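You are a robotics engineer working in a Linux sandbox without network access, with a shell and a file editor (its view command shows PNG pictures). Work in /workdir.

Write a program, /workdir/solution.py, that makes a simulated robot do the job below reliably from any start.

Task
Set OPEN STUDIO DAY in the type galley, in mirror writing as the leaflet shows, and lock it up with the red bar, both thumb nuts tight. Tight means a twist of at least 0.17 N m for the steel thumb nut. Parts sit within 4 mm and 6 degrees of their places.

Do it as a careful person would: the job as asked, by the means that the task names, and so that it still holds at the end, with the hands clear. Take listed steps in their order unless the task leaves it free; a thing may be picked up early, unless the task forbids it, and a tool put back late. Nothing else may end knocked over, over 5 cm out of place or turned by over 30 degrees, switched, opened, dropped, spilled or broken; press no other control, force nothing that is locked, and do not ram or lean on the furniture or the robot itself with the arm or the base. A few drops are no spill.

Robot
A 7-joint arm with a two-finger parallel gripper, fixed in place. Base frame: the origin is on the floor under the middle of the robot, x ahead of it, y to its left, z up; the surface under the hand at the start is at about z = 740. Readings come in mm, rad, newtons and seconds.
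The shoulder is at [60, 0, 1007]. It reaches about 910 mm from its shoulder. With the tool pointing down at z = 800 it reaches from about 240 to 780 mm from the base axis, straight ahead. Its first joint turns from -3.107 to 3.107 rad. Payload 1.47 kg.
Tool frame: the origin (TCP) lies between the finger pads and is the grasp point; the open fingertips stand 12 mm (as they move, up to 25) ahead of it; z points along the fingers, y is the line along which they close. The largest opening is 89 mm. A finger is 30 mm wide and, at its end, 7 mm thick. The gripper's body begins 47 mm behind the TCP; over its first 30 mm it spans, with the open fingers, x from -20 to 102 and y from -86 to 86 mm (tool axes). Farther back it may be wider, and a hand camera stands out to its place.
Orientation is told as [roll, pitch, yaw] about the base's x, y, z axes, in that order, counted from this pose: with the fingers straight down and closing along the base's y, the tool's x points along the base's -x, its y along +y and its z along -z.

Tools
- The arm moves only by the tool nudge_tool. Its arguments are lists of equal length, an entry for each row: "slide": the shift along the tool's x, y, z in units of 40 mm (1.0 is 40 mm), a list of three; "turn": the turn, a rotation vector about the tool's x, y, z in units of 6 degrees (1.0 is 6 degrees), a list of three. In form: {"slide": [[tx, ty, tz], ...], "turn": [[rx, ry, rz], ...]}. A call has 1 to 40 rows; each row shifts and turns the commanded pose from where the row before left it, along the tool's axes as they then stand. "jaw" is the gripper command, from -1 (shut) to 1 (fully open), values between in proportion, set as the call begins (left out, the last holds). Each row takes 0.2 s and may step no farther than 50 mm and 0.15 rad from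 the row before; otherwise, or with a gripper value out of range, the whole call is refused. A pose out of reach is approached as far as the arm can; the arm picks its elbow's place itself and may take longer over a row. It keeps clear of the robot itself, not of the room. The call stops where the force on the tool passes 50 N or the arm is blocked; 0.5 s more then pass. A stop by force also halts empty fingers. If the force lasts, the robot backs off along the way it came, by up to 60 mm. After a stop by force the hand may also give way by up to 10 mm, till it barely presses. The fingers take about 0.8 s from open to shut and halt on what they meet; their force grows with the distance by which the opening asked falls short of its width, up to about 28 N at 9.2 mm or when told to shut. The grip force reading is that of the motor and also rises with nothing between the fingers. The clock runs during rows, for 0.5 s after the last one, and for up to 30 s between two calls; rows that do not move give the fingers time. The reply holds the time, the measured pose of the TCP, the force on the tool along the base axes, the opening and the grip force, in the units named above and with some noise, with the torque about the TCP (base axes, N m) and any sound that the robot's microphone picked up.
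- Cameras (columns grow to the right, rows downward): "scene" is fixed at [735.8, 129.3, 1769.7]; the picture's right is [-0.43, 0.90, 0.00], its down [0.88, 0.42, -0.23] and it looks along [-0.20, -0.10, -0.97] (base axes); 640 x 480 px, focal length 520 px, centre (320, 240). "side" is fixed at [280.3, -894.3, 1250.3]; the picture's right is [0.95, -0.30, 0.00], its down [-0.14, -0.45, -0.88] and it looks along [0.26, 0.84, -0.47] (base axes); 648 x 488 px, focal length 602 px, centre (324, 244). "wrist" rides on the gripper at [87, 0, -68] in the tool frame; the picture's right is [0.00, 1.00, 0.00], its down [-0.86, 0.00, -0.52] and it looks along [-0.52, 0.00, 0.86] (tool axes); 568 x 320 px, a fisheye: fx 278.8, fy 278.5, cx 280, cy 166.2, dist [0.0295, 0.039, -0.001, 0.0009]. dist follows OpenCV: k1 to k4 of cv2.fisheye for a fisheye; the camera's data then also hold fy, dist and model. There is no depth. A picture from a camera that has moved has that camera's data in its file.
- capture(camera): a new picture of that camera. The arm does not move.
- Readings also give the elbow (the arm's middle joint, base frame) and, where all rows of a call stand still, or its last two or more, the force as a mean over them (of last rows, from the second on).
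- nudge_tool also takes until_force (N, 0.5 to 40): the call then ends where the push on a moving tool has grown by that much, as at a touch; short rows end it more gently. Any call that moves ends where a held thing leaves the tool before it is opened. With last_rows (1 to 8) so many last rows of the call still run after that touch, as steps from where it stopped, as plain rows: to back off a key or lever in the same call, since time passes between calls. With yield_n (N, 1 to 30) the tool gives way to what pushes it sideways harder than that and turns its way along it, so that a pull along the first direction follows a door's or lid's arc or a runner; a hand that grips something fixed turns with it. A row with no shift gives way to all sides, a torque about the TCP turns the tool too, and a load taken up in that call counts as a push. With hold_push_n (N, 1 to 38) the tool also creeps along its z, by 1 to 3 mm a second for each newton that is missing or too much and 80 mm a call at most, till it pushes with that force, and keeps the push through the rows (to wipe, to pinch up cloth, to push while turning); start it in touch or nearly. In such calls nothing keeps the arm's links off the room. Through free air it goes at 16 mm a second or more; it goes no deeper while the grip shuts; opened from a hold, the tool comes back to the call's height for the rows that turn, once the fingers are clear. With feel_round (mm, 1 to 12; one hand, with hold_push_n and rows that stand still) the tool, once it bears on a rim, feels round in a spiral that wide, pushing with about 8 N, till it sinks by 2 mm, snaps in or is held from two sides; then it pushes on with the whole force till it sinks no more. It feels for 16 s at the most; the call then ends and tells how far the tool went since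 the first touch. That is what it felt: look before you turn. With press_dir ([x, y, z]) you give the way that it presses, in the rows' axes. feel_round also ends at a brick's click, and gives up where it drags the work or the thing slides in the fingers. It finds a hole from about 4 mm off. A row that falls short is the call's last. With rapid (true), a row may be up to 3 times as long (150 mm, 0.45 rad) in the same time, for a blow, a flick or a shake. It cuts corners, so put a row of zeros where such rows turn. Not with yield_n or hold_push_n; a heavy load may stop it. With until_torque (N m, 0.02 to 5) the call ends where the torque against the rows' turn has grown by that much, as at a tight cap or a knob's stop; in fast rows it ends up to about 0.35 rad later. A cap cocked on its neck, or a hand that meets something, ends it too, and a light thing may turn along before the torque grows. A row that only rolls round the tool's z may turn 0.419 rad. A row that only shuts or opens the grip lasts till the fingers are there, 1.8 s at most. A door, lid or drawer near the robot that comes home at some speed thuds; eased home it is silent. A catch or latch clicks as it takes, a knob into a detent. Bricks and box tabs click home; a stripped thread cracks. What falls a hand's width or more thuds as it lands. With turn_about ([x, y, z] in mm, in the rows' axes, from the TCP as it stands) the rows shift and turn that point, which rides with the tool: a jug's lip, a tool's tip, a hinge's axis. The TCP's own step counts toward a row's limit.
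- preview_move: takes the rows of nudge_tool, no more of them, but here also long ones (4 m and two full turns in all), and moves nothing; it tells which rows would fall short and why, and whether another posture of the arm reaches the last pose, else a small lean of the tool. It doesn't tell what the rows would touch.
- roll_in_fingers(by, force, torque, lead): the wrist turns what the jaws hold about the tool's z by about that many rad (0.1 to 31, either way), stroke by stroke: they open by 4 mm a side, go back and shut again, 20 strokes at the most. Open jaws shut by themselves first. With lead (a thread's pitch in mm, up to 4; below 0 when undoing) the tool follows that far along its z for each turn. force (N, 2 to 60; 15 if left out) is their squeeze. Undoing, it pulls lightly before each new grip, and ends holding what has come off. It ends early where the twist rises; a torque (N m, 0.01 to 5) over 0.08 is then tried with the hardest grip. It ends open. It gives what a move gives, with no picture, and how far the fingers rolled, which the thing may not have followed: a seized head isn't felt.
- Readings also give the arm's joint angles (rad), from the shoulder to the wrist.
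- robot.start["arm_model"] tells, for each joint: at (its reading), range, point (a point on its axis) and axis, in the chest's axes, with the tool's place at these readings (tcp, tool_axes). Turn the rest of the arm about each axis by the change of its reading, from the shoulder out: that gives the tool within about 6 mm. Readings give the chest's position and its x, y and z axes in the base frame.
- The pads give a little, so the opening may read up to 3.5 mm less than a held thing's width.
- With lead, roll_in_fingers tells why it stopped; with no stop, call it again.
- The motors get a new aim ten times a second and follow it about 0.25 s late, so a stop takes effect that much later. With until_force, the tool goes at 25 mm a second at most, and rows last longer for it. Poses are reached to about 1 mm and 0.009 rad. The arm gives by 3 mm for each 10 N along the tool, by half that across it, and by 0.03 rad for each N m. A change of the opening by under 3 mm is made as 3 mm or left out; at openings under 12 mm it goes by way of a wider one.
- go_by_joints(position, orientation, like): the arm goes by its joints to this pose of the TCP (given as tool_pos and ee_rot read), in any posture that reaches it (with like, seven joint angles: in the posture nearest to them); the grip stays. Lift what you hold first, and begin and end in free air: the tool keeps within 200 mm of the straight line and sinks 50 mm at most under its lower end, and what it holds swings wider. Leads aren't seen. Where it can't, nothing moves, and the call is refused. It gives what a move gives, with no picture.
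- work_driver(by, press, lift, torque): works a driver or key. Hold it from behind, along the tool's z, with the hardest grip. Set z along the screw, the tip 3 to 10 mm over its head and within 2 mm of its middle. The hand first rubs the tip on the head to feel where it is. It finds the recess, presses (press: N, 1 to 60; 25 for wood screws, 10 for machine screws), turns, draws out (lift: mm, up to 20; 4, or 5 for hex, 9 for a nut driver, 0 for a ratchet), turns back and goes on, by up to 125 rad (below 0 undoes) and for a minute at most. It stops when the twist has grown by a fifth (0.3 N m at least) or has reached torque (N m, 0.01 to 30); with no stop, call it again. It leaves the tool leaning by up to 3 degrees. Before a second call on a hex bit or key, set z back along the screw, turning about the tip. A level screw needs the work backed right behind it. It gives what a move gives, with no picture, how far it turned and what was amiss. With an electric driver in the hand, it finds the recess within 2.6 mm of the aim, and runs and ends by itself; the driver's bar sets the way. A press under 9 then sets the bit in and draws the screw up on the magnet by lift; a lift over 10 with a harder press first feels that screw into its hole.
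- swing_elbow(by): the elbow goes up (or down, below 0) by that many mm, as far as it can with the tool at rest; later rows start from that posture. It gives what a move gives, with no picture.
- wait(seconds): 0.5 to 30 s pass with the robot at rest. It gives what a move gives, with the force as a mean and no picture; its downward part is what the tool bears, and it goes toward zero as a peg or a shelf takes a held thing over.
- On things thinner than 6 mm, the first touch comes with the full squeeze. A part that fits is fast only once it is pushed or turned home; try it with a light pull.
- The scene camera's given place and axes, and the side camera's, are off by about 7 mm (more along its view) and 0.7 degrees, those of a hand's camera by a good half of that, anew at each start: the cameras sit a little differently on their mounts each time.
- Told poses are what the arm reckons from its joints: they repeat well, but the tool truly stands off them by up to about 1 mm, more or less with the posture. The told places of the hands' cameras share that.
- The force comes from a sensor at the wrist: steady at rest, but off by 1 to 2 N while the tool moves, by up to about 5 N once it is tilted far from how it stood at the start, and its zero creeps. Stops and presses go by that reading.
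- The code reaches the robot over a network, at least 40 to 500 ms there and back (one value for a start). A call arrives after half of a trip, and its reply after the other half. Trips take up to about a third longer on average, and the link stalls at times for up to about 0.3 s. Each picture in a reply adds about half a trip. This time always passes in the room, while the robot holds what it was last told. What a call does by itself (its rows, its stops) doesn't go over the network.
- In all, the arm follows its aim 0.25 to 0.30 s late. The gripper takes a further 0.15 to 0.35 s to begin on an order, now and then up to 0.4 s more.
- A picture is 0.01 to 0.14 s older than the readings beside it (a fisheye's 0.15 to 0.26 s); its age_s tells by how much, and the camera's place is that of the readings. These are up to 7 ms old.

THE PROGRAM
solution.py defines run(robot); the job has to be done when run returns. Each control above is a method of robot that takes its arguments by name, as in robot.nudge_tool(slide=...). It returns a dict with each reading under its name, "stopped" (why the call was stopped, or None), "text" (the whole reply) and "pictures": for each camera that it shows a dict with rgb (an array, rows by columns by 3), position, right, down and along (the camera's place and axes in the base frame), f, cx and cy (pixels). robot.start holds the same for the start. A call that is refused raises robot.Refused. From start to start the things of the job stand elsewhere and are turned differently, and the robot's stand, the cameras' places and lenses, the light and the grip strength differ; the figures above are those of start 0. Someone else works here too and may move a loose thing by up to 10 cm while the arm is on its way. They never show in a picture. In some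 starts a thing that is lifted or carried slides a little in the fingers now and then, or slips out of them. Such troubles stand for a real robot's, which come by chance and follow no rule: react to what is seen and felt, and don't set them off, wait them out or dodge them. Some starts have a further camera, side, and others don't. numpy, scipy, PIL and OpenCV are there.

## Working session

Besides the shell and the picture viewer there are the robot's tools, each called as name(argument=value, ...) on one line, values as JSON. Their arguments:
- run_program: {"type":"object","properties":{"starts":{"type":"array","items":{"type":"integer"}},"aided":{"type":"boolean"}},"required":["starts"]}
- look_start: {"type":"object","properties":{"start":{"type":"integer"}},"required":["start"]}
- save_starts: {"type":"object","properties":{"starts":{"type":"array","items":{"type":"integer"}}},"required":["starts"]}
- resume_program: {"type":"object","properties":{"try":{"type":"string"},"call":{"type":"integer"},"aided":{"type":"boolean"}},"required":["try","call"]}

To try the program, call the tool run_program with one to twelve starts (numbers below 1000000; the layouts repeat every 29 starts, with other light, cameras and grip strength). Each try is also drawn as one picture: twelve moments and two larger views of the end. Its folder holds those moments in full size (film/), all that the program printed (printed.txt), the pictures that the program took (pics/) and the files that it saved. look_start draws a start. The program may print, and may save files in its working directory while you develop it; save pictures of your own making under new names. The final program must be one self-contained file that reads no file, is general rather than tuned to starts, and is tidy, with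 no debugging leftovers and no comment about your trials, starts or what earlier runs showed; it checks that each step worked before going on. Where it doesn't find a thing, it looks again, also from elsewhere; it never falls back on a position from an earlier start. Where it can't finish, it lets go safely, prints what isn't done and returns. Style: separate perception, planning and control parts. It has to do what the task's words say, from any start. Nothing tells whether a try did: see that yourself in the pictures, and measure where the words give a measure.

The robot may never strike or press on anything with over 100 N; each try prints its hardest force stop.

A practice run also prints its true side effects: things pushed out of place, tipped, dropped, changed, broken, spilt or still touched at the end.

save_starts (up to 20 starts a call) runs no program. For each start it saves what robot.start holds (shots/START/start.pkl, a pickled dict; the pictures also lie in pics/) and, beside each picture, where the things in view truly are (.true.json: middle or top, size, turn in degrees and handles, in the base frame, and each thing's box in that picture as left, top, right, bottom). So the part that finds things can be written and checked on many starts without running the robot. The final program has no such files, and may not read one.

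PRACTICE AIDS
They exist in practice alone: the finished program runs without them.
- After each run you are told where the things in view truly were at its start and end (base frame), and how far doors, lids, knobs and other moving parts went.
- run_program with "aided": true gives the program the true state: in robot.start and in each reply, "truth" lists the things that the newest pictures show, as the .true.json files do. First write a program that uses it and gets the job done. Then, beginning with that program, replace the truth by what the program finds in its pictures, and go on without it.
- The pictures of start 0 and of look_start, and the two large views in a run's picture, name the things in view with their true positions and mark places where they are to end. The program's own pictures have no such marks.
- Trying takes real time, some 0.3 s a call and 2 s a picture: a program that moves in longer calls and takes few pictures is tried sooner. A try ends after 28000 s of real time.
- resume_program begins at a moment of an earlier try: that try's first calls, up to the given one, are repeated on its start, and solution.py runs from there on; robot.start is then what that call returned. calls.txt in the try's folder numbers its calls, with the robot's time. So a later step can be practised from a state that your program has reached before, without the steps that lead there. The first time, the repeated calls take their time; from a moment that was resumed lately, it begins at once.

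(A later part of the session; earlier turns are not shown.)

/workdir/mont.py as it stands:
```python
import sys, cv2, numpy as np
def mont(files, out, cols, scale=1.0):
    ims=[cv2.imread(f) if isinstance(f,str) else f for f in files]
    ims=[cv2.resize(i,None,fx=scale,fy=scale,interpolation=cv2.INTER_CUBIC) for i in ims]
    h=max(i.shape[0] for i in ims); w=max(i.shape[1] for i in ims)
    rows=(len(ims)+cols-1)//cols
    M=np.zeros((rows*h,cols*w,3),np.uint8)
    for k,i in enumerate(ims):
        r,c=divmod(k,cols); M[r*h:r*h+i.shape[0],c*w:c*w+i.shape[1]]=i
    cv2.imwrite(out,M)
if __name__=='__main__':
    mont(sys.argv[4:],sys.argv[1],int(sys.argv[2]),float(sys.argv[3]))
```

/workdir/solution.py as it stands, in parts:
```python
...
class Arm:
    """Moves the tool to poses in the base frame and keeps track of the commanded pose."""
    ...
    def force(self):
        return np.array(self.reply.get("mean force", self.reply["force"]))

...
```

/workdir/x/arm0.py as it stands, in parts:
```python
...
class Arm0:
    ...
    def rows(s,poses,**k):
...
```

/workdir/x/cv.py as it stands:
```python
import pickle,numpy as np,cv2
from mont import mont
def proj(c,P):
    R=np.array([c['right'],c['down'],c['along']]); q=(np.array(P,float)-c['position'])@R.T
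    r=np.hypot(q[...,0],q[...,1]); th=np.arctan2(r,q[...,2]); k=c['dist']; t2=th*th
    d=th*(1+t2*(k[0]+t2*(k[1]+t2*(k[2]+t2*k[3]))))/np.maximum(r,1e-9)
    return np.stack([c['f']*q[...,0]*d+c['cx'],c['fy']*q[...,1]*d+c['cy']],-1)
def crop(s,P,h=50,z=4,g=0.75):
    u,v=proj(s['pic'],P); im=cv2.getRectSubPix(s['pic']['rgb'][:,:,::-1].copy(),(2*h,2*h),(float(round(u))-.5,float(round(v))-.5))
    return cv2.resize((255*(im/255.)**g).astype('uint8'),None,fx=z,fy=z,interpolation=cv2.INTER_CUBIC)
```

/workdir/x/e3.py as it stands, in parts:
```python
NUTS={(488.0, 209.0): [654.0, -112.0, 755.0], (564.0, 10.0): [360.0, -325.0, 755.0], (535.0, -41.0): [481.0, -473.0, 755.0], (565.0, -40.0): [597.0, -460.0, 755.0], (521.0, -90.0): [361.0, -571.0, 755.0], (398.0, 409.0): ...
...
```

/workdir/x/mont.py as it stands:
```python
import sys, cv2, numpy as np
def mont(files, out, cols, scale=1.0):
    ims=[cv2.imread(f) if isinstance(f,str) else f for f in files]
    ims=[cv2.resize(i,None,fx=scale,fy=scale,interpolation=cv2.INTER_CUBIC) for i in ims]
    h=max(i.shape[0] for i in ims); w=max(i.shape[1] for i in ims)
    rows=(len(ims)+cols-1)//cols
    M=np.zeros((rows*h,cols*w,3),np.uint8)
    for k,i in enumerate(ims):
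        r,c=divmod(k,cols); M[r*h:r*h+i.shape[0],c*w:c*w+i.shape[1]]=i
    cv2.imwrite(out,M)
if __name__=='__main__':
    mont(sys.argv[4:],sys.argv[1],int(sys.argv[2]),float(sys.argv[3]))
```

run_program(starts=[2,4,20,24,28,1,19,21,26], aided=true)

```text
start 2: the program ran to its end; ended at 78 s after 58 calls; force stops 0; side effects: none; picture: runs/009_start2/film.png
truly, at the start (base frame, mm): type galley middle [488.0, 209.0, 753.0], turned 46.0 degrees; wood letter o sort middle [371.0, 372.0, 761.0], turned 87.0 degrees; wood letter p sort middle [148.0, 417.0, 761.0], turned -101.0 degrees; wood letter e sort middle [462.0, 450.0, 761.0], turned 22.0 degrees; wood letter n sort middle [302.0, 394.0, 761.0], turned 121.0 degrees; narrow spacing quad middle [672.0, 132.0, 757.0], turned -42.0 degrees; wood reglet middle [252.0, 301.0, 757.0], turned -72.0 degrees; wood letter s sort middle [240.0, 506.0, 761.0], turned 45.0 degrees; wood letter t sort middle [404.0, 584.0, 757.0], turned -167.0 degrees; wood letter u sort middle [407.0, 474.0, 761.0], turned -29.0 degrees; wood letter d sort middle [333.0, 548.0, 761.0], turned 68.0 degrees; wood letter i sort middle [869.0, 178.0, 752.0], turned -104.0 degrees; wood letter o sort middle [695.0, 207.0, 761.0], turned -39.0 degrees; wood reglet middle [675.0, 11.0, 757.0], turned -42.0 degrees; wood letter d sort middle [745.0, 168.0, 761.0], turned 48.0 degrees; wood letter a sort middle [303.0, 617.0, 761.0], turned -101.0 degrees
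truly, at the end (base frame, mm): type galley middle [488.0, 209.0, 753.0], turned 46.0 degrees; wood letter o sort middle [371.0, 372.0, 761.0], turned 87.0 degrees; wood letter p sort middle [148.0, 417.0, 761.0], turned -101.0 degrees; wood letter e sort middle [462.0, 450.0, 761.0], turned 22.0 degrees; wood letter n sort middle [302.0, 394.0, 761.0], turned 121.0 degrees; narrow spacing quad middle [672.0, 132.0, 757.0], turned -42.0 degrees; wood reglet middle [252.0, 301.0, 757.0], turned -72.0 degrees; wood letter s sort middle [240.0, 506.0, 761.0], turned 45.0 degrees; wood letter t sort middle [404.0, 584.0, 757.0], turned -167.0 degrees; wood letter u sort middle [407.0, 474.0, 761.0], turned -29.0 degrees; wood letter d sort middle [333.0, 548.0, 761.0], turned 68.0 degrees; wood letter i sort middle [869.0, 178.0, 752.0], turned -104.0 degrees; wood letter o sort middle [695.0, 207.0, 761.0], turned -39.0 degrees; wood reglet middle [675.0, 11.0, 757.0], turned -42.0 degrees; wood letter d sort middle [745.0, 168.0, 761.0], turned 48.0 degrees; wood letter a sort middle [303.0, 617.0, 761.0], turned -101.0 degrees
bench [488. 209. 740.] 0.7853981633974483

start 4: the program ran to its end; ended at 85 s after 56 calls; force stops 0; side effects: none; picture: runs/009_start4/film.png
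truly, at the start (base frame, mm): type galley middle [564.0, 10.0, 753.0], turned -90.0 degrees; wood letter o sort middle [568.0, 192.0, 761.0], turned -90.0 degrees; wood letter p sort middle [691.0, 424.0, 759.0], turned -86.0 degrees; wood letter e sort middle [492.0, 260.0, 761.0], turned -90.0 degrees; wood letter n sort middle [492.0, 192.0, 761.0], turned -89.0 degrees; narrow spacing quad middle [565.0, -144.0, 757.0], turned 75.0 degrees; wood reglet middle [390.0, 147.0, 756.0], turned -67.0 degrees; wood letter s sort middle [610.0, 422.0, 761.0], turned -67.0 degrees; wood letter t sort middle [624.0, 244.0, 761.0], turned -135.0 degrees; wood letter u sort middle [627.0, 160.0, 761.0], turned 65.0 degrees; wood letter d sort middle [491.0, 314.0, 761.0], turned -113.0 degrees; wood letter i sort middle [641.0, -364.0, 761.0], turned 142.0 degrees; wood letter o sort middle [615.0, -241.0, 761.0], turned -65.0 degrees; wood reglet middle [384.0, -198.0, 757.0], turned 87.0 degrees; wood letter d sort middle [700.0, -247.0, 752.0], turned 180.0 degrees; wood letter a sort middle [660.0, 327.0, 761.0], turned 4.0 degrees
truly, at the end (base frame, mm): type galley middle [564.0, 10.0, 753.0], turned -90.0 degrees; wood letter o sort middle [568.0, 192.0, 761.0], turned -90.0 degrees; wood letter p sort middle [691.0, 424.0, 759.0], turned -86.0 degrees; wood letter e sort middle [492.0, 260.0, 761.0], turned -90.0 degrees; wood letter n sort middle [492.0, 192.0, 761.0], turned -89.0 degrees; narrow spacing quad middle [565.0, -144.0, 757.0], turned 75.0 degrees; wood reglet middle [390.0, 147.0, 756.0], turned -67.0 degrees; wood letter s sort middle [610.0, 422.0, 761.0], turned -67.0 degrees; wood letter t sort middle [624.0, 244.0, 761.0], turned -135.0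 degrees; wood letter u sort middle [627.0, 160.0, 761.0], turned 65.0 degrees; wood letter d sort middle [491.0, 314.0, 761.0], turned -113.0 degrees; wood letter i sort middle [641.0, -364.0, 761.0], turned 142.0 degrees; wood letter o sort middle [615.0, -241.0, 761.0], turned -65.0 degrees; wood reglet middle [384.0, -198.0, 757.0], turned 87.0 degrees; wood letter d sort middle [700.0, -247.0, 752.0], turned 180.0 degrees; wood letter a sort middle [660.0, 327.0, 761.0], turned 4.0 degrees
bench [564.  10. 740.] 0.0
no view wood letter p sort

start 20: the program ran to its end; ended at 140 s after 69 calls; force stops 0; side effects: none; picture: runs/009_start20/film.png
truly, at the start (base frame, mm): type galley middle [535.0, -41.0, 753.0], turned -92.0 degrees; wood letter o sort middle [602.0, 135.0, 761.0], turned 30.0 degrees; wood letter p sort middle [396.0, 373.0, 761.0], turned 2.0 degrees; wood letter e sort middle [489.0, 375.0, 761.0], turned -148.0 degrees; wood letter n sort middle [366.0, 257.0, 758.0], turned -145.0 degrees; narrow spacing quad middle [570.0, -206.0, 757.0], turned 32.0 degrees; wood reglet middle [415.0, 215.0, 757.0], turned -90.0 degrees; wood letter s sort middle [584.0, 368.0, 761.0], turned -41.0 degrees; wood letter t sort middle [498.0, 136.0, 761.0], turned 66.0 degrees; wood letter u sort middle [665.0, 186.0, 761.0], turned -102.0 degrees; wood letter d sort middle [659.0, 326.0, 761.0], turned 66.0 degrees; wood letter i sort middle [714.0, -383.0, 747.0], turned -40.0 degrees; wood letter o sort middle [642.0, -200.0, 761.0], turned -167.0 degrees; wood reglet middle [495.0, -285.0, 757.0], turned -90.0 degrees; wood letter d sort middle [670.0, -312.0, 761.0], turned 111.0 degrees; wood letter a sort middle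 [568.0, 278.0, 761.0], turned -94.0 degrees
truly, at the end (base frame, mm): type galley middle [535.0, -41.0, 753.0], turned -92.0 degrees; wood letter o sort middle [602.0, 135.0, 761.0], turned 30.0 degrees; wood letter p sort middle [396.0, 373.0, 761.0], turned 2.0 degrees; wood letter e sort middle [489.0, 375.0, 761.0], turned -148.0 degrees; wood letter n sort middle [366.0, 257.0, 758.0], turned -145.0 degrees; narrow spacing quad middle [570.0, -206.0, 757.0], turned 32.0 degrees; wood reglet middle [415.0, 215.0, 757.0], turned -90.0 degrees; wood letter s sort middle [584.0, 368.0, 761.0], turned -41.0 degrees; wood letter t sort middle [498.0, 136.0, 761.0], turned 66.0 degrees; wood letter u sort middle [665.0, 186.0, 761.0], turned -102.0 degrees; wood letter d sort middle [659.0, 326.0, 761.0], turned 66.0 degrees; wood letter i sort middle [714.0, -383.0, 747.0], turned -40.0 degrees; wood letter o sort middle [642.0, -200.0, 761.0], turned -167.0 degrees; wood reglet middle [495.0, -285.0, 757.0], turned -90.0 degrees; wood letter d sort middle [670.0, -312.0, 761.0], turned 111.0 degrees; wood letter a sort middle [568.0, 278.0, 761.0], turned -94.0 degrees
bench [535. -41. 740.] 0.0

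start 24: the program ran to its end; ended at 78 s after 57 calls; force stops 0; side effects: none; picture: runs/009_start24/film.png
truly, at the start (base frame, mm): type galley middle [565.0, -40.0, 753.0], turned -90.0 degrees; wood letter o sort middle [394.0, 181.0, 761.0], turned -6.0 degrees; wood letter p sort middle [576.0, 285.0, 761.0], turned 47.0 degrees; wood letter e sort middle [651.0, 139.0, 761.0], turned 25.0 degrees; wood letter n sort middle [464.0, 167.0, 761.0], turned -30.0 degrees; narrow spacing quad middle [550.0, -221.0, 757.0], turned -101.0 degrees; wood reglet middle [411.0, 88.0, 746.0], turned -179.0 degrees; wood letter s sort middle [594.0, 352.0, 761.0], turned 130.0 degrees; wood letter t sort middle [651.0, 213.0, 761.0], turned 57.0 degrees; wood letter u sort middle [567.0, 165.0, 761.0], turned 153.0 degrees; wood letter d sort middle [675.0, 360.0, 761.0], turned -55.0 degrees; wood letter i sort middle [732.0, -342.0, 752.0], turned -37.0 degrees; wood letter o sort middle [638.0, -254.0, 761.0], turned 158.0 degrees; wood reglet middle [471.0, -246.0, 757.0], turned -89.0 degrees; wood letter d sort middle [667.0, -313.0, 761.0], turned 3.0 degrees; wood letter a sort middle [460.0, 338.0, 761.0], turned 79.0 degrees
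truly, at the end (base frame, mm): type galley middle [565.0, -40.0, 753.0], turned -90.0 degrees; wood letter o sort middle [394.0, 181.0, 761.0], turned -6.0 degrees; wood letter p sort middle [576.0, 285.0, 761.0], turned 47.0 degrees; wood letter e sort middle [651.0, 139.0, 761.0], turned 25.0 degrees; wood letter n sort middle [464.0, 167.0, 761.0], turned -30.0 degrees; narrow spacing quad middle [550.0, -221.0, 757.0], turned -101.0 degrees; wood reglet middle [411.0, 88.0, 746.0], turned -179.0 degrees; wood letter s sort middle [594.0, 352.0, 761.0], turned 130.0 degrees; wood letter t sort middle [651.0, 213.0, 761.0], turned 57.0 degrees; wood letter u sort middle [567.0, 165.0, 761.0], turned 153.0 degrees; wood letter d sort middle [675.0, 360.0, 761.0], turned -55.0 degrees; wood letter i sort middle [732.0, -342.0, 752.0], turned -37.0 degrees; wood letter o sort middle [638.0, -254.0, 761.0], turned 158.0 degrees; wood reglet middle [471.0, -246.0, 757.0], turned -89.0 degrees; wood letter d sort middle [667.0, -313.0, 761.0], turned 3.0 degrees; wood letter a sort middle [460.0, 338.0, 761.0], turned 79.0 degrees
bench [565. -40. 740.] 0.0

start 28: the program ran to its end; ended at 96 s after 62 calls; force stops 0; side effects: none; picture: runs/009_start28/film.png
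truly, at the start (base frame, mm): type galley middle [521.0, -90.0, 753.0], turned -87.0 degrees; wood letter o sort middle [511.0, 128.0, 761.0], turned 69.0 degrees; wood letter p sort middle [626.0, 319.0, 761.0], turned 22.0 degrees; wood letter e sort middle [589.0, 67.0, 761.0], turned -4.0 degrees; wood letter n sort middle [393.0, 334.0, 761.0], turned 99.0 degrees; narrow spacing quad middle [373.0, -176.0, 748.0], turned 131.0 degrees; wood reglet middle [335.0, 149.0, 757.0], turned -124.0 degrees; wood letter s sort middle [311.0, 324.0, 756.0], turned -179.0 degrees; wood letter t sort middle [457.0, 66.0, 761.0], turned 148.0 degrees; wood letter u sort middle [575.0, 157.0, 761.0], turned -75.0 degrees; wood letter d sort middle [550.0, 294.0, 761.0], turned 107.0 degrees; wood letter i sort middle [594.0, -411.0, 761.0], turned -87.0 degrees; wood letter o sort middle [645.0, -279.0, 758.0], turned -73.0 degrees; wood reglet middle [445.0, -335.0, 757.0], turned -90.0 degrees; wood letter d sort middle [633.0, -342.0, 761.0], turned -87.0 degrees; wood letter a sort middle [518.0, 228.0, 761.0], turned -94.0 degrees
truly, at the end (base frame, mm): type galley middle [521.0, -90.0, 753.0], turned -87.0 degrees; wood letter o sort middle [511.0, 128.0, 761.0], turned 69.0 degrees; wood letter p sort middle [626.0, 319.0, 761.0], turned 22.0 degrees; wood letter e sort middle [589.0, 67.0, 761.0], turned -4.0 degrees; wood letter n sort middle [393.0, 334.0, 761.0], turned 99.0 degrees; narrow spacing quad middle [373.0, -176.0, 748.0], turned 131.0 degrees; wood reglet middle [335.0, 149.0, 757.0], turned -124.0 degrees; wood letter s sort middle [311.0, 324.0, 756.0], turned -179.0 degrees; wood letter t sort middle [457.0, 66.0, 761.0], turned 148.0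 degrees; wood letter u sort middle [575.0, 157.0, 761.0], turned -75.0 degrees; wood letter d sort middle [550.0, 294.0, 761.0], turned 107.0 degrees; wood letter i sort middle [594.0, -411.0, 761.0], turned -87.0 degrees; wood letter o sort middle [645.0, -279.0, 758.0], turned -73.0 degrees; wood reglet middle [445.0, -335.0, 757.0], turned -90.0 degrees; wood letter d sort middle [633.0, -342.0, 761.0], turned -87.0 degrees; wood letter a sort middle [518.0, 228.0, 761.0], turned -94.0 degrees
bench [521. -90. 740.] 0.0

start 1: the program ran to its end; ended at 83 s after 57 calls; force stops 0; side effects: none; picture: runs/009_start1/film.png
truly, at the start (base frame, mm): type galley middle [484.0, -160.0, 753.0], turned 2.0 degrees; wood letter o sort middle [558.0, 57.0, 761.0], turned -89.0 degrees; wood letter p sort middle [479.0, 256.0, 761.0], turned -1.0 degrees; wood letter e sort middle [505.0, 45.0, 761.0], turned 18.0 degrees; wood letter n sort middle [682.0, 115.0, 759.0], turned -117.0 degrees; narrow spacing quad middle [569.0, -334.0, 757.0], turned -86.0 degrees; wood reglet middle [386.0, 114.0, 757.0], turned -51.0 degrees; wood letter s sort middle [553.0, 261.0, 761.0], turned -93.0 degrees; wood letter t sort middle [571.0, 134.0, 761.0], turned -147.0 degrees; wood letter u sort middle [416.0, 6.0, 757.0], turned -93.0 degrees; wood letter d sort middle [638.0, 275.0, 761.0], turned 89.0 degrees; wood letter i sort middle [658.0, -514.0, 761.0], turned 75.0 degrees; wood letter o sort middle [696.0, -311.0, 758.0], turned 126.0 degrees; wood reglet middle [479.0, -367.0, 757.0], turned 87.0 degrees; wood letter d sort middle [621.0, -405.0, 761.0], turned 180.0 degrees; wood letter a sort middle [537.0, 208.0, 761.0], turned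 87.0 degrees
truly, at the end (base frame, mm): type galley middle [484.0, -160.0, 753.0], turned 2.0 degrees; wood letter o sort middle [558.0, 57.0, 761.0], turned -89.0 degrees; wood letter p sort middle [479.0, 256.0, 761.0], turned -1.0 degrees; wood letter e sort middle [505.0, 45.0, 761.0], turned 18.0 degrees; wood letter n sort middle [682.0, 115.0, 759.0], turned -117.0 degrees; narrow spacing quad middle [569.0, -334.0, 757.0], turned -86.0 degrees; wood reglet middle [386.0, 114.0, 757.0], turned -51.0 degrees; wood letter s sort middle [553.0, 261.0, 761.0], turned -93.0 degrees; wood letter t sort middle [571.0, 134.0, 761.0], turned -147.0 degrees; wood letter u sort middle [416.0, 6.0, 757.0], turned -93.0 degrees; wood letter d sort middle [638.0, 275.0, 761.0], turned 89.0 degrees; wood letter i sort middle [658.0, -514.0, 761.0], turned 75.0 degrees; wood letter o sort middle [696.0, -311.0, 758.0], turned 126.0 degrees; wood reglet middle [479.0, -367.0, 757.0], turned 87.0 degrees; wood letter d sort middle [621.0, -405.0, 761.0], turned 180.0 degrees; wood letter a sort middle [537.0, 208.0, 761.0], turned 87.0 degrees
bench [ 484. -160.  740.] 0.0

start 19: the program ran to its end; ended at 88 s after 58 calls; force stops 0; side effects: none; picture: runs/009_start19/film.png
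truly, at the start (base frame, mm): type galley middle [517.0, -45.0, 753.0], turned -88.0 degrees; wood letter o sort middle [571.0, 114.0, 761.0], turned -153.0 degrees; wood letter p sort middle [597.0, 258.0, 761.0], turned 167.0 degrees; wood letter e sort middle [547.0, 197.0, 761.0], turned -127.0 degrees; wood letter n sort middle [504.0, 129.0, 761.0], turned -160.0 degrees; narrow spacing quad middle [355.0, -115.0, 748.0], turned 97.0 degrees; wood reglet middle [361.0, 88.0, 746.0], turned 3.0 degrees; wood letter s sort middle [462.0, 326.0, 761.0], turned 106.0 degrees; wood letter t sort middle [637.0, 148.0, 761.0], turned -54.0 degrees; wood letter u sort middle [500.0, 394.0, 756.0], turned 90.0 degrees; wood letter d sort middle [638.0, 352.0, 761.0], turned -23.0 degrees; wood letter i sort middle [756.0, -342.0, 752.0], turned -128.0 degrees; wood letter o sort middle [552.0, -215.0, 761.0], turned -39.0 degrees; wood reglet middle [451.0, -286.0, 757.0], turned -89.0 degrees; wood letter d sort middle [600.0, -291.0, 761.0], turned -86.0 degrees; wood letter a sort middle [343.0, 364.0, 761.0], turned 14.0 degrees
truly, at the end (base frame, mm): type galley middle [517.0, -45.0, 753.0], turned -88.0 degrees; wood letter o sort middle [571.0, 114.0, 761.0], turned -153.0 degrees; wood letter p sort middle [597.0, 258.0, 761.0], turned 167.0 degrees; wood letter e sort middle [547.0, 197.0, 761.0], turned -127.0 degrees; wood letter n sort middle [504.0, 129.0, 761.0], turned -160.0 degrees; narrow spacing quad middle [355.0, -115.0, 748.0], turned 97.0 degrees; wood reglet middle [361.0, 88.0, 746.0], turned 3.0 degrees; wood letter s sort middle [462.0, 326.0, 761.0], turned 106.0 degrees; wood letter t sort middle [637.0, 148.0, 761.0], turned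 -54.0 degrees; wood letter u sort middle [500.0, 394.0, 756.0], turned 90.0 degrees; wood letter d sort middle [638.0, 352.0, 761.0], turned -23.0 degrees; wood letter i sort middle [756.0, -342.0, 752.0], turned -128.0 degrees; wood letter o sort middle [552.0, -215.0, 761.0], turned -39.0 degrees; wood reglet middle [451.0, -286.0, 757.0], turned -89.0 degrees; wood letter d sort middle [600.0, -291.0, 761.0], turned -86.0 degrees; wood letter a sort middle [343.0, 364.0, 761.0], turned 14.0 degrees
bench [517. -45. 740.] 0.0

start 21: the program ran to its end; ended at 79 s after 58 calls; force stops 0; side effects: none; picture: runs/009_start21/film.png
truly, at the start (base frame, mm): type galley middle [557.0, -7.0, 753.0], turned 87.0 degrees; wood letter o sort middle [495.0, 438.0, 761.0], turned 100.0 degrees; wood letter p sort middle [705.0, 340.0, 761.0], turned -92.0 degrees; wood letter e sort middle [576.0, 243.0, 761.0], turned -42.0 degrees; wood letter n sort middle [518.0, 222.0, 761.0], turned -168.0 degrees; narrow spacing quad middle [618.0, -182.0, 757.0], turned -87.0 degrees; wood reglet middle [422.0, 199.0, 754.0], turned 115.0 degrees; wood letter s sort middle [629.0, 407.0, 761.0], turned -95.0 degrees; wood letter t sort middle [575.0, 180.0, 761.0], turned 119.0 degrees; wood letter u sort middle [716.0, 203.0, 761.0], turned -162.0 degrees; wood letter d sort middle [705.0, 408.0, 761.0], turned -85.0 degrees; wood letter i sort middle [704.0, -372.0, 761.0], turned -145.0 degrees; wood letter o sort middle [712.0, -146.0, 761.0], turned 62.0 degrees; wood reglet middle [545.0, -235.0, 757.0], turned -90.0 degrees; wood letter d sort middle [764.0, -263.0, 755.0], turned -1.0 degrees; wood letter a sort middle [568.0, 423.0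, 761.0], turned 77.0 degrees
truly, at the end (base frame, mm): type galley middle [557.0, -7.0, 753.0], turned 87.0 degrees; wood letter o sort middle [495.0, 438.0, 761.0], turned 100.0 degrees; wood letter p sort middle [705.0, 340.0, 761.0], turned -92.0 degrees; wood letter e sort middle [576.0, 243.0, 761.0], turned -42.0 degrees; wood letter n sort middle [518.0, 222.0, 761.0], turned -168.0 degrees; narrow spacing quad middle [618.0, -182.0, 757.0], turned -87.0 degrees; wood reglet middle [422.0, 199.0, 754.0], turned 115.0 degrees; wood letter s sort middle [629.0, 407.0, 761.0], turned -95.0 degrees; wood letter t sort middle [575.0, 180.0, 761.0], turned 119.0 degrees; wood letter u sort middle [716.0, 203.0, 761.0], turned -162.0 degrees; wood letter d sort middle [705.0, 408.0, 761.0], turned -85.0 degrees; wood letter i sort middle [704.0, -372.0, 761.0], turned -145.0 degrees; wood letter o sort middle [712.0, -146.0, 761.0], turned 62.0 degrees; wood reglet middle [545.0, -235.0, 757.0], turned -90.0 degrees; wood letter d sort middle [764.0, -263.0, 755.0], turned -1.0 degrees; wood letter a sort middle [568.0, 423.0, 761.0], turned 77.0 degrees
bench [557.  -7. 740.] 0.0

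start 26: the program ran to its end; ended at 77 s after 60 calls; force stops 0; side effects: none; picture: runs/009_start26/film.png
truly, at the start (base frame, mm): type galley middle [515.0, 10.0, 753.0], turned -90.0 degrees; wood letter o sort middle [524.0, 200.0, 761.0], turned -86.0 degrees; wood letter p sort middle [626.0, 353.0, 761.0], turned 2.0 degrees; wood letter e sort middle [300.0, 152.0, 752.0], turned 33.0 degrees; wood letter n sort middle [598.0, 181.0, 761.0], turned -60.0 degrees; narrow spacing quad middle [524.0, -167.0, 757.0], turned 84.0 degrees; wood reglet middle [380.0, 174.0, 757.0], turned 98.0 degrees; wood letter s sort middle [445.0, 318.0, 761.0], turned 97.0 degrees; wood letter t sort middle [610.0, 242.0, 761.0], turned -97.0 degrees; wood letter u sort middle [450.0, 183.0, 761.0], turned -99.0 degrees; wood letter d sort middle [584.0, 409.0, 761.0], turned -82.0 degrees; wood letter i sort middle [690.0, -360.0, 752.0], turned -24.0 degrees; wood letter o sort middle [607.0, -123.0, 757.0], turned -91.0 degrees; wood reglet middle [445.0, -235.0, 757.0], turned -90.0 degrees; wood letter d sort middle [588.0, -206.0, 761.0], turned -162.0 degrees; wood letter a sort middle [451.0, 378.0, 761.0], turned -74.0 degrees
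truly, at the end (base frame, mm): type galley middle [515.0, 10.0, 753.0], turned -90.0 degrees; wood letter o sort middle [524.0, 200.0, 761.0], turned -86.0 degrees; wood letter p sort middle [626.0, 353.0, 761.0], turned 2.0 degrees; wood letter e sort middle [300.0, 152.0, 752.0], turned 33.0 degrees; wood letter n sort middle [598.0, 181.0, 761.0], turned -60.0 degrees; narrow spacing quad middle [524.0, -167.0, 757.0], turned 84.0 degrees; wood reglet middle [380.0, 174.0, 757.0], turned 98.0 degrees; wood letter s sort middle [445.0, 318.0, 761.0], turned 97.0 degrees; wood letter t sort middle [610.0, 242.0, 761.0], turned -97.0 degrees; wood letter u sort middle [450.0, 183.0, 761.0], turned -99.0 degrees; wood letter d sort middle [584.0, 409.0, 761.0], turned -82.0 degrees; wood letter i sort middle [690.0, -360.0, 752.0], turned -24.0 degrees; wood letter o sort middle [607.0, -123.0, 757.0], turned -91.0 degrees; wood reglet middle [445.0, -235.0, 757.0], turned -90.0 degrees; wood letter d sort middle [588.0, -206.0, 761.0], turned -162.0 degrees; wood letter a sort middle [451.0, 378.0, 761.0], turned -74.0 degrees
bench [515.  10. 740.] 0.0
```

```bash
cd /workdir; mkdir -p data; mv d0.pkl data/; for s in 2 4 20 24 28 1 19 21 26; do cp runs/009_start$s/d.pkl data/d$s.pkl; done; cd x; python3 - <<'E'
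from cv import *
exec(open('e3.py').readline())
ims=[]
for k in (2,4,20,24,28):
    S=pickle.load(open(f'../data/d{k}.pkl','rb'))
    g=[t for t in S[0]['truth'] if 'galley' in t['name']][0]; P=NUTS[tuple(g['centre'][:2])]
    ims+=[crop(s,P,50,3) for s in S if s['tag']=='nut']
mont(ims,'../v/a.png',5,1)
E
```

```text
(no output)
```

View /workdir/v/a.png

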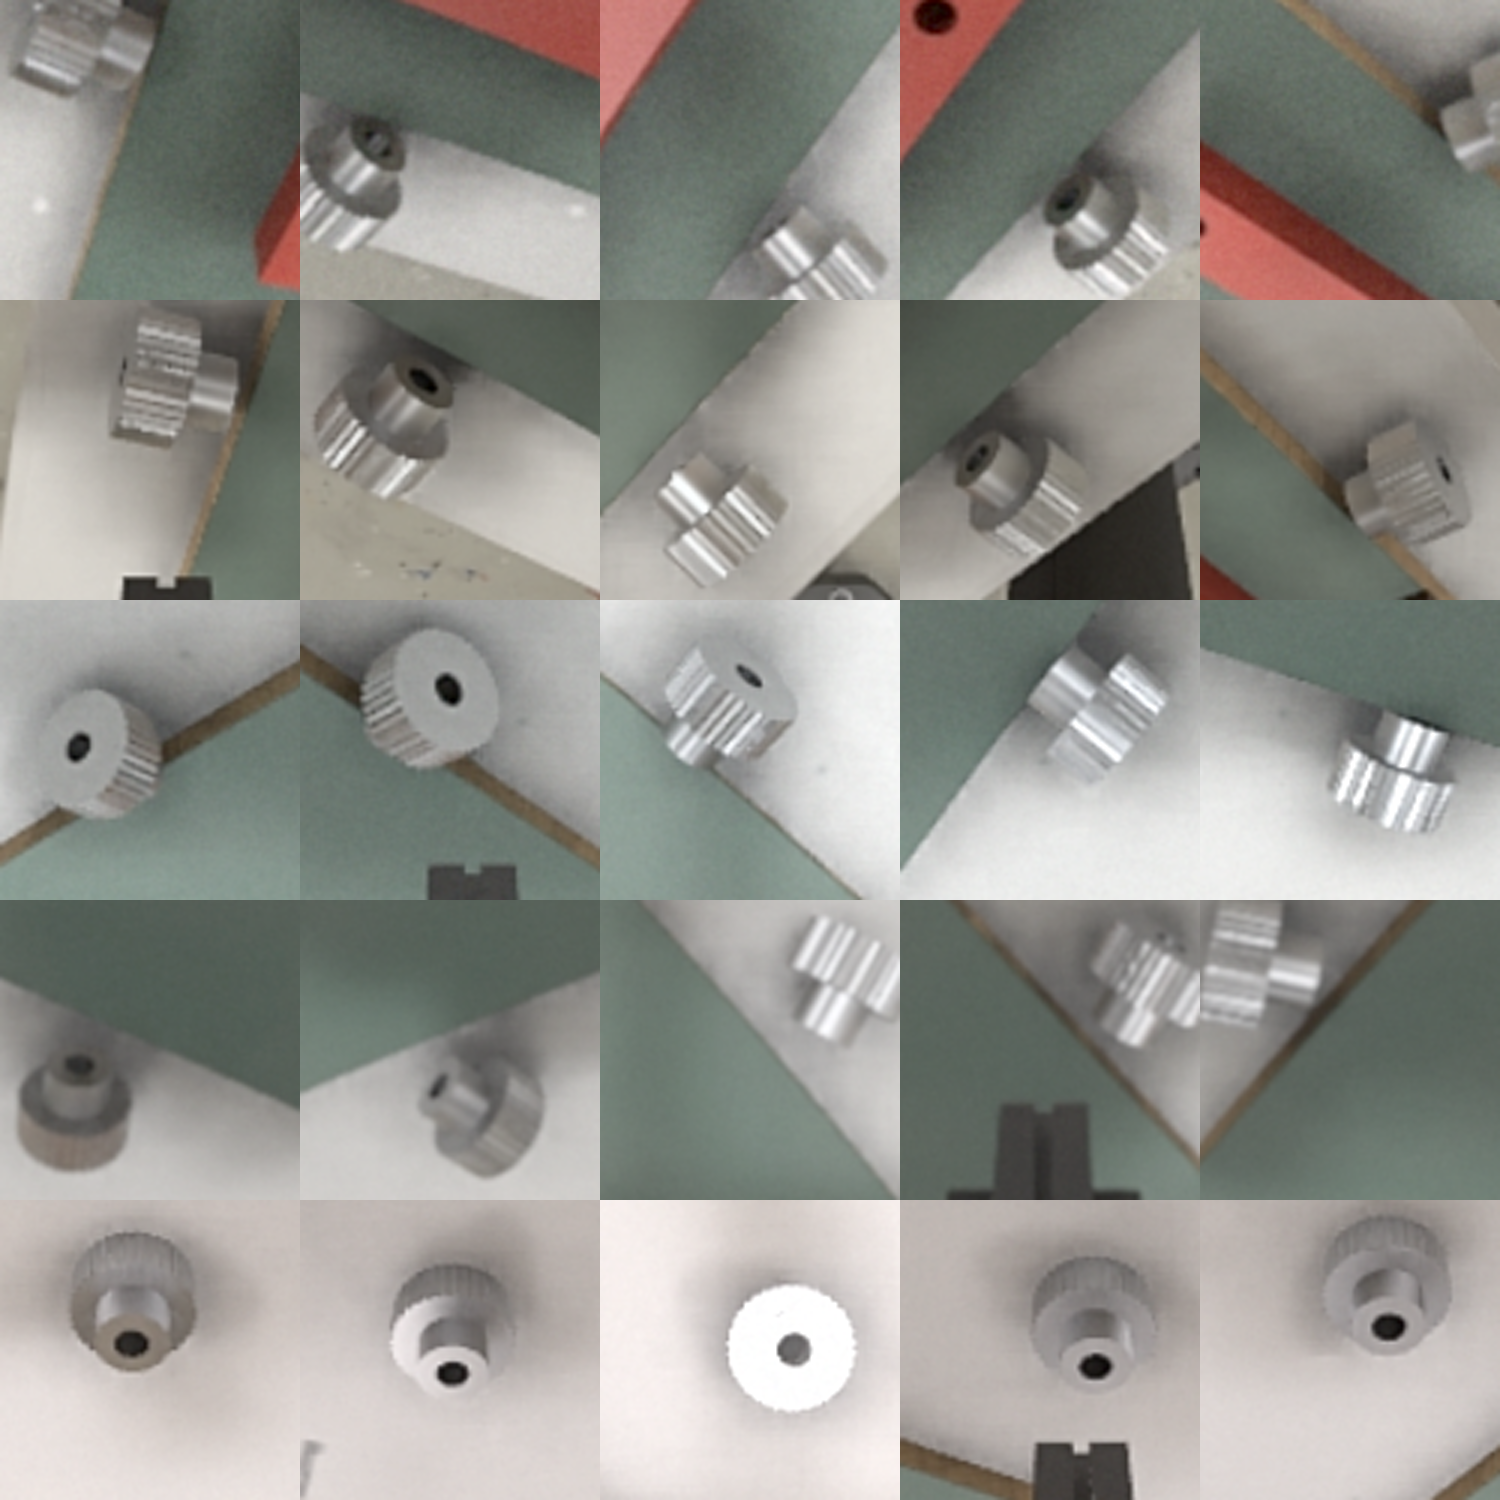

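```bash
cd /workdir
cd x; python3 - <<'E'
from cv import *
ims=[]
for k,idx in ((1,(1,4,5,9,10,11)),(19,(1,4,10)),):
    S=pickle.load(open(f'../data/d{k}.pkl','rb'))
    ims+=[S[i]['pic']['rgb'][:,:,::-1] for i in idx]
mont(ims,'../v/a.png',3,1)
E
fc-list 2>/dev/null | head -3
```

```text
(no output)
```

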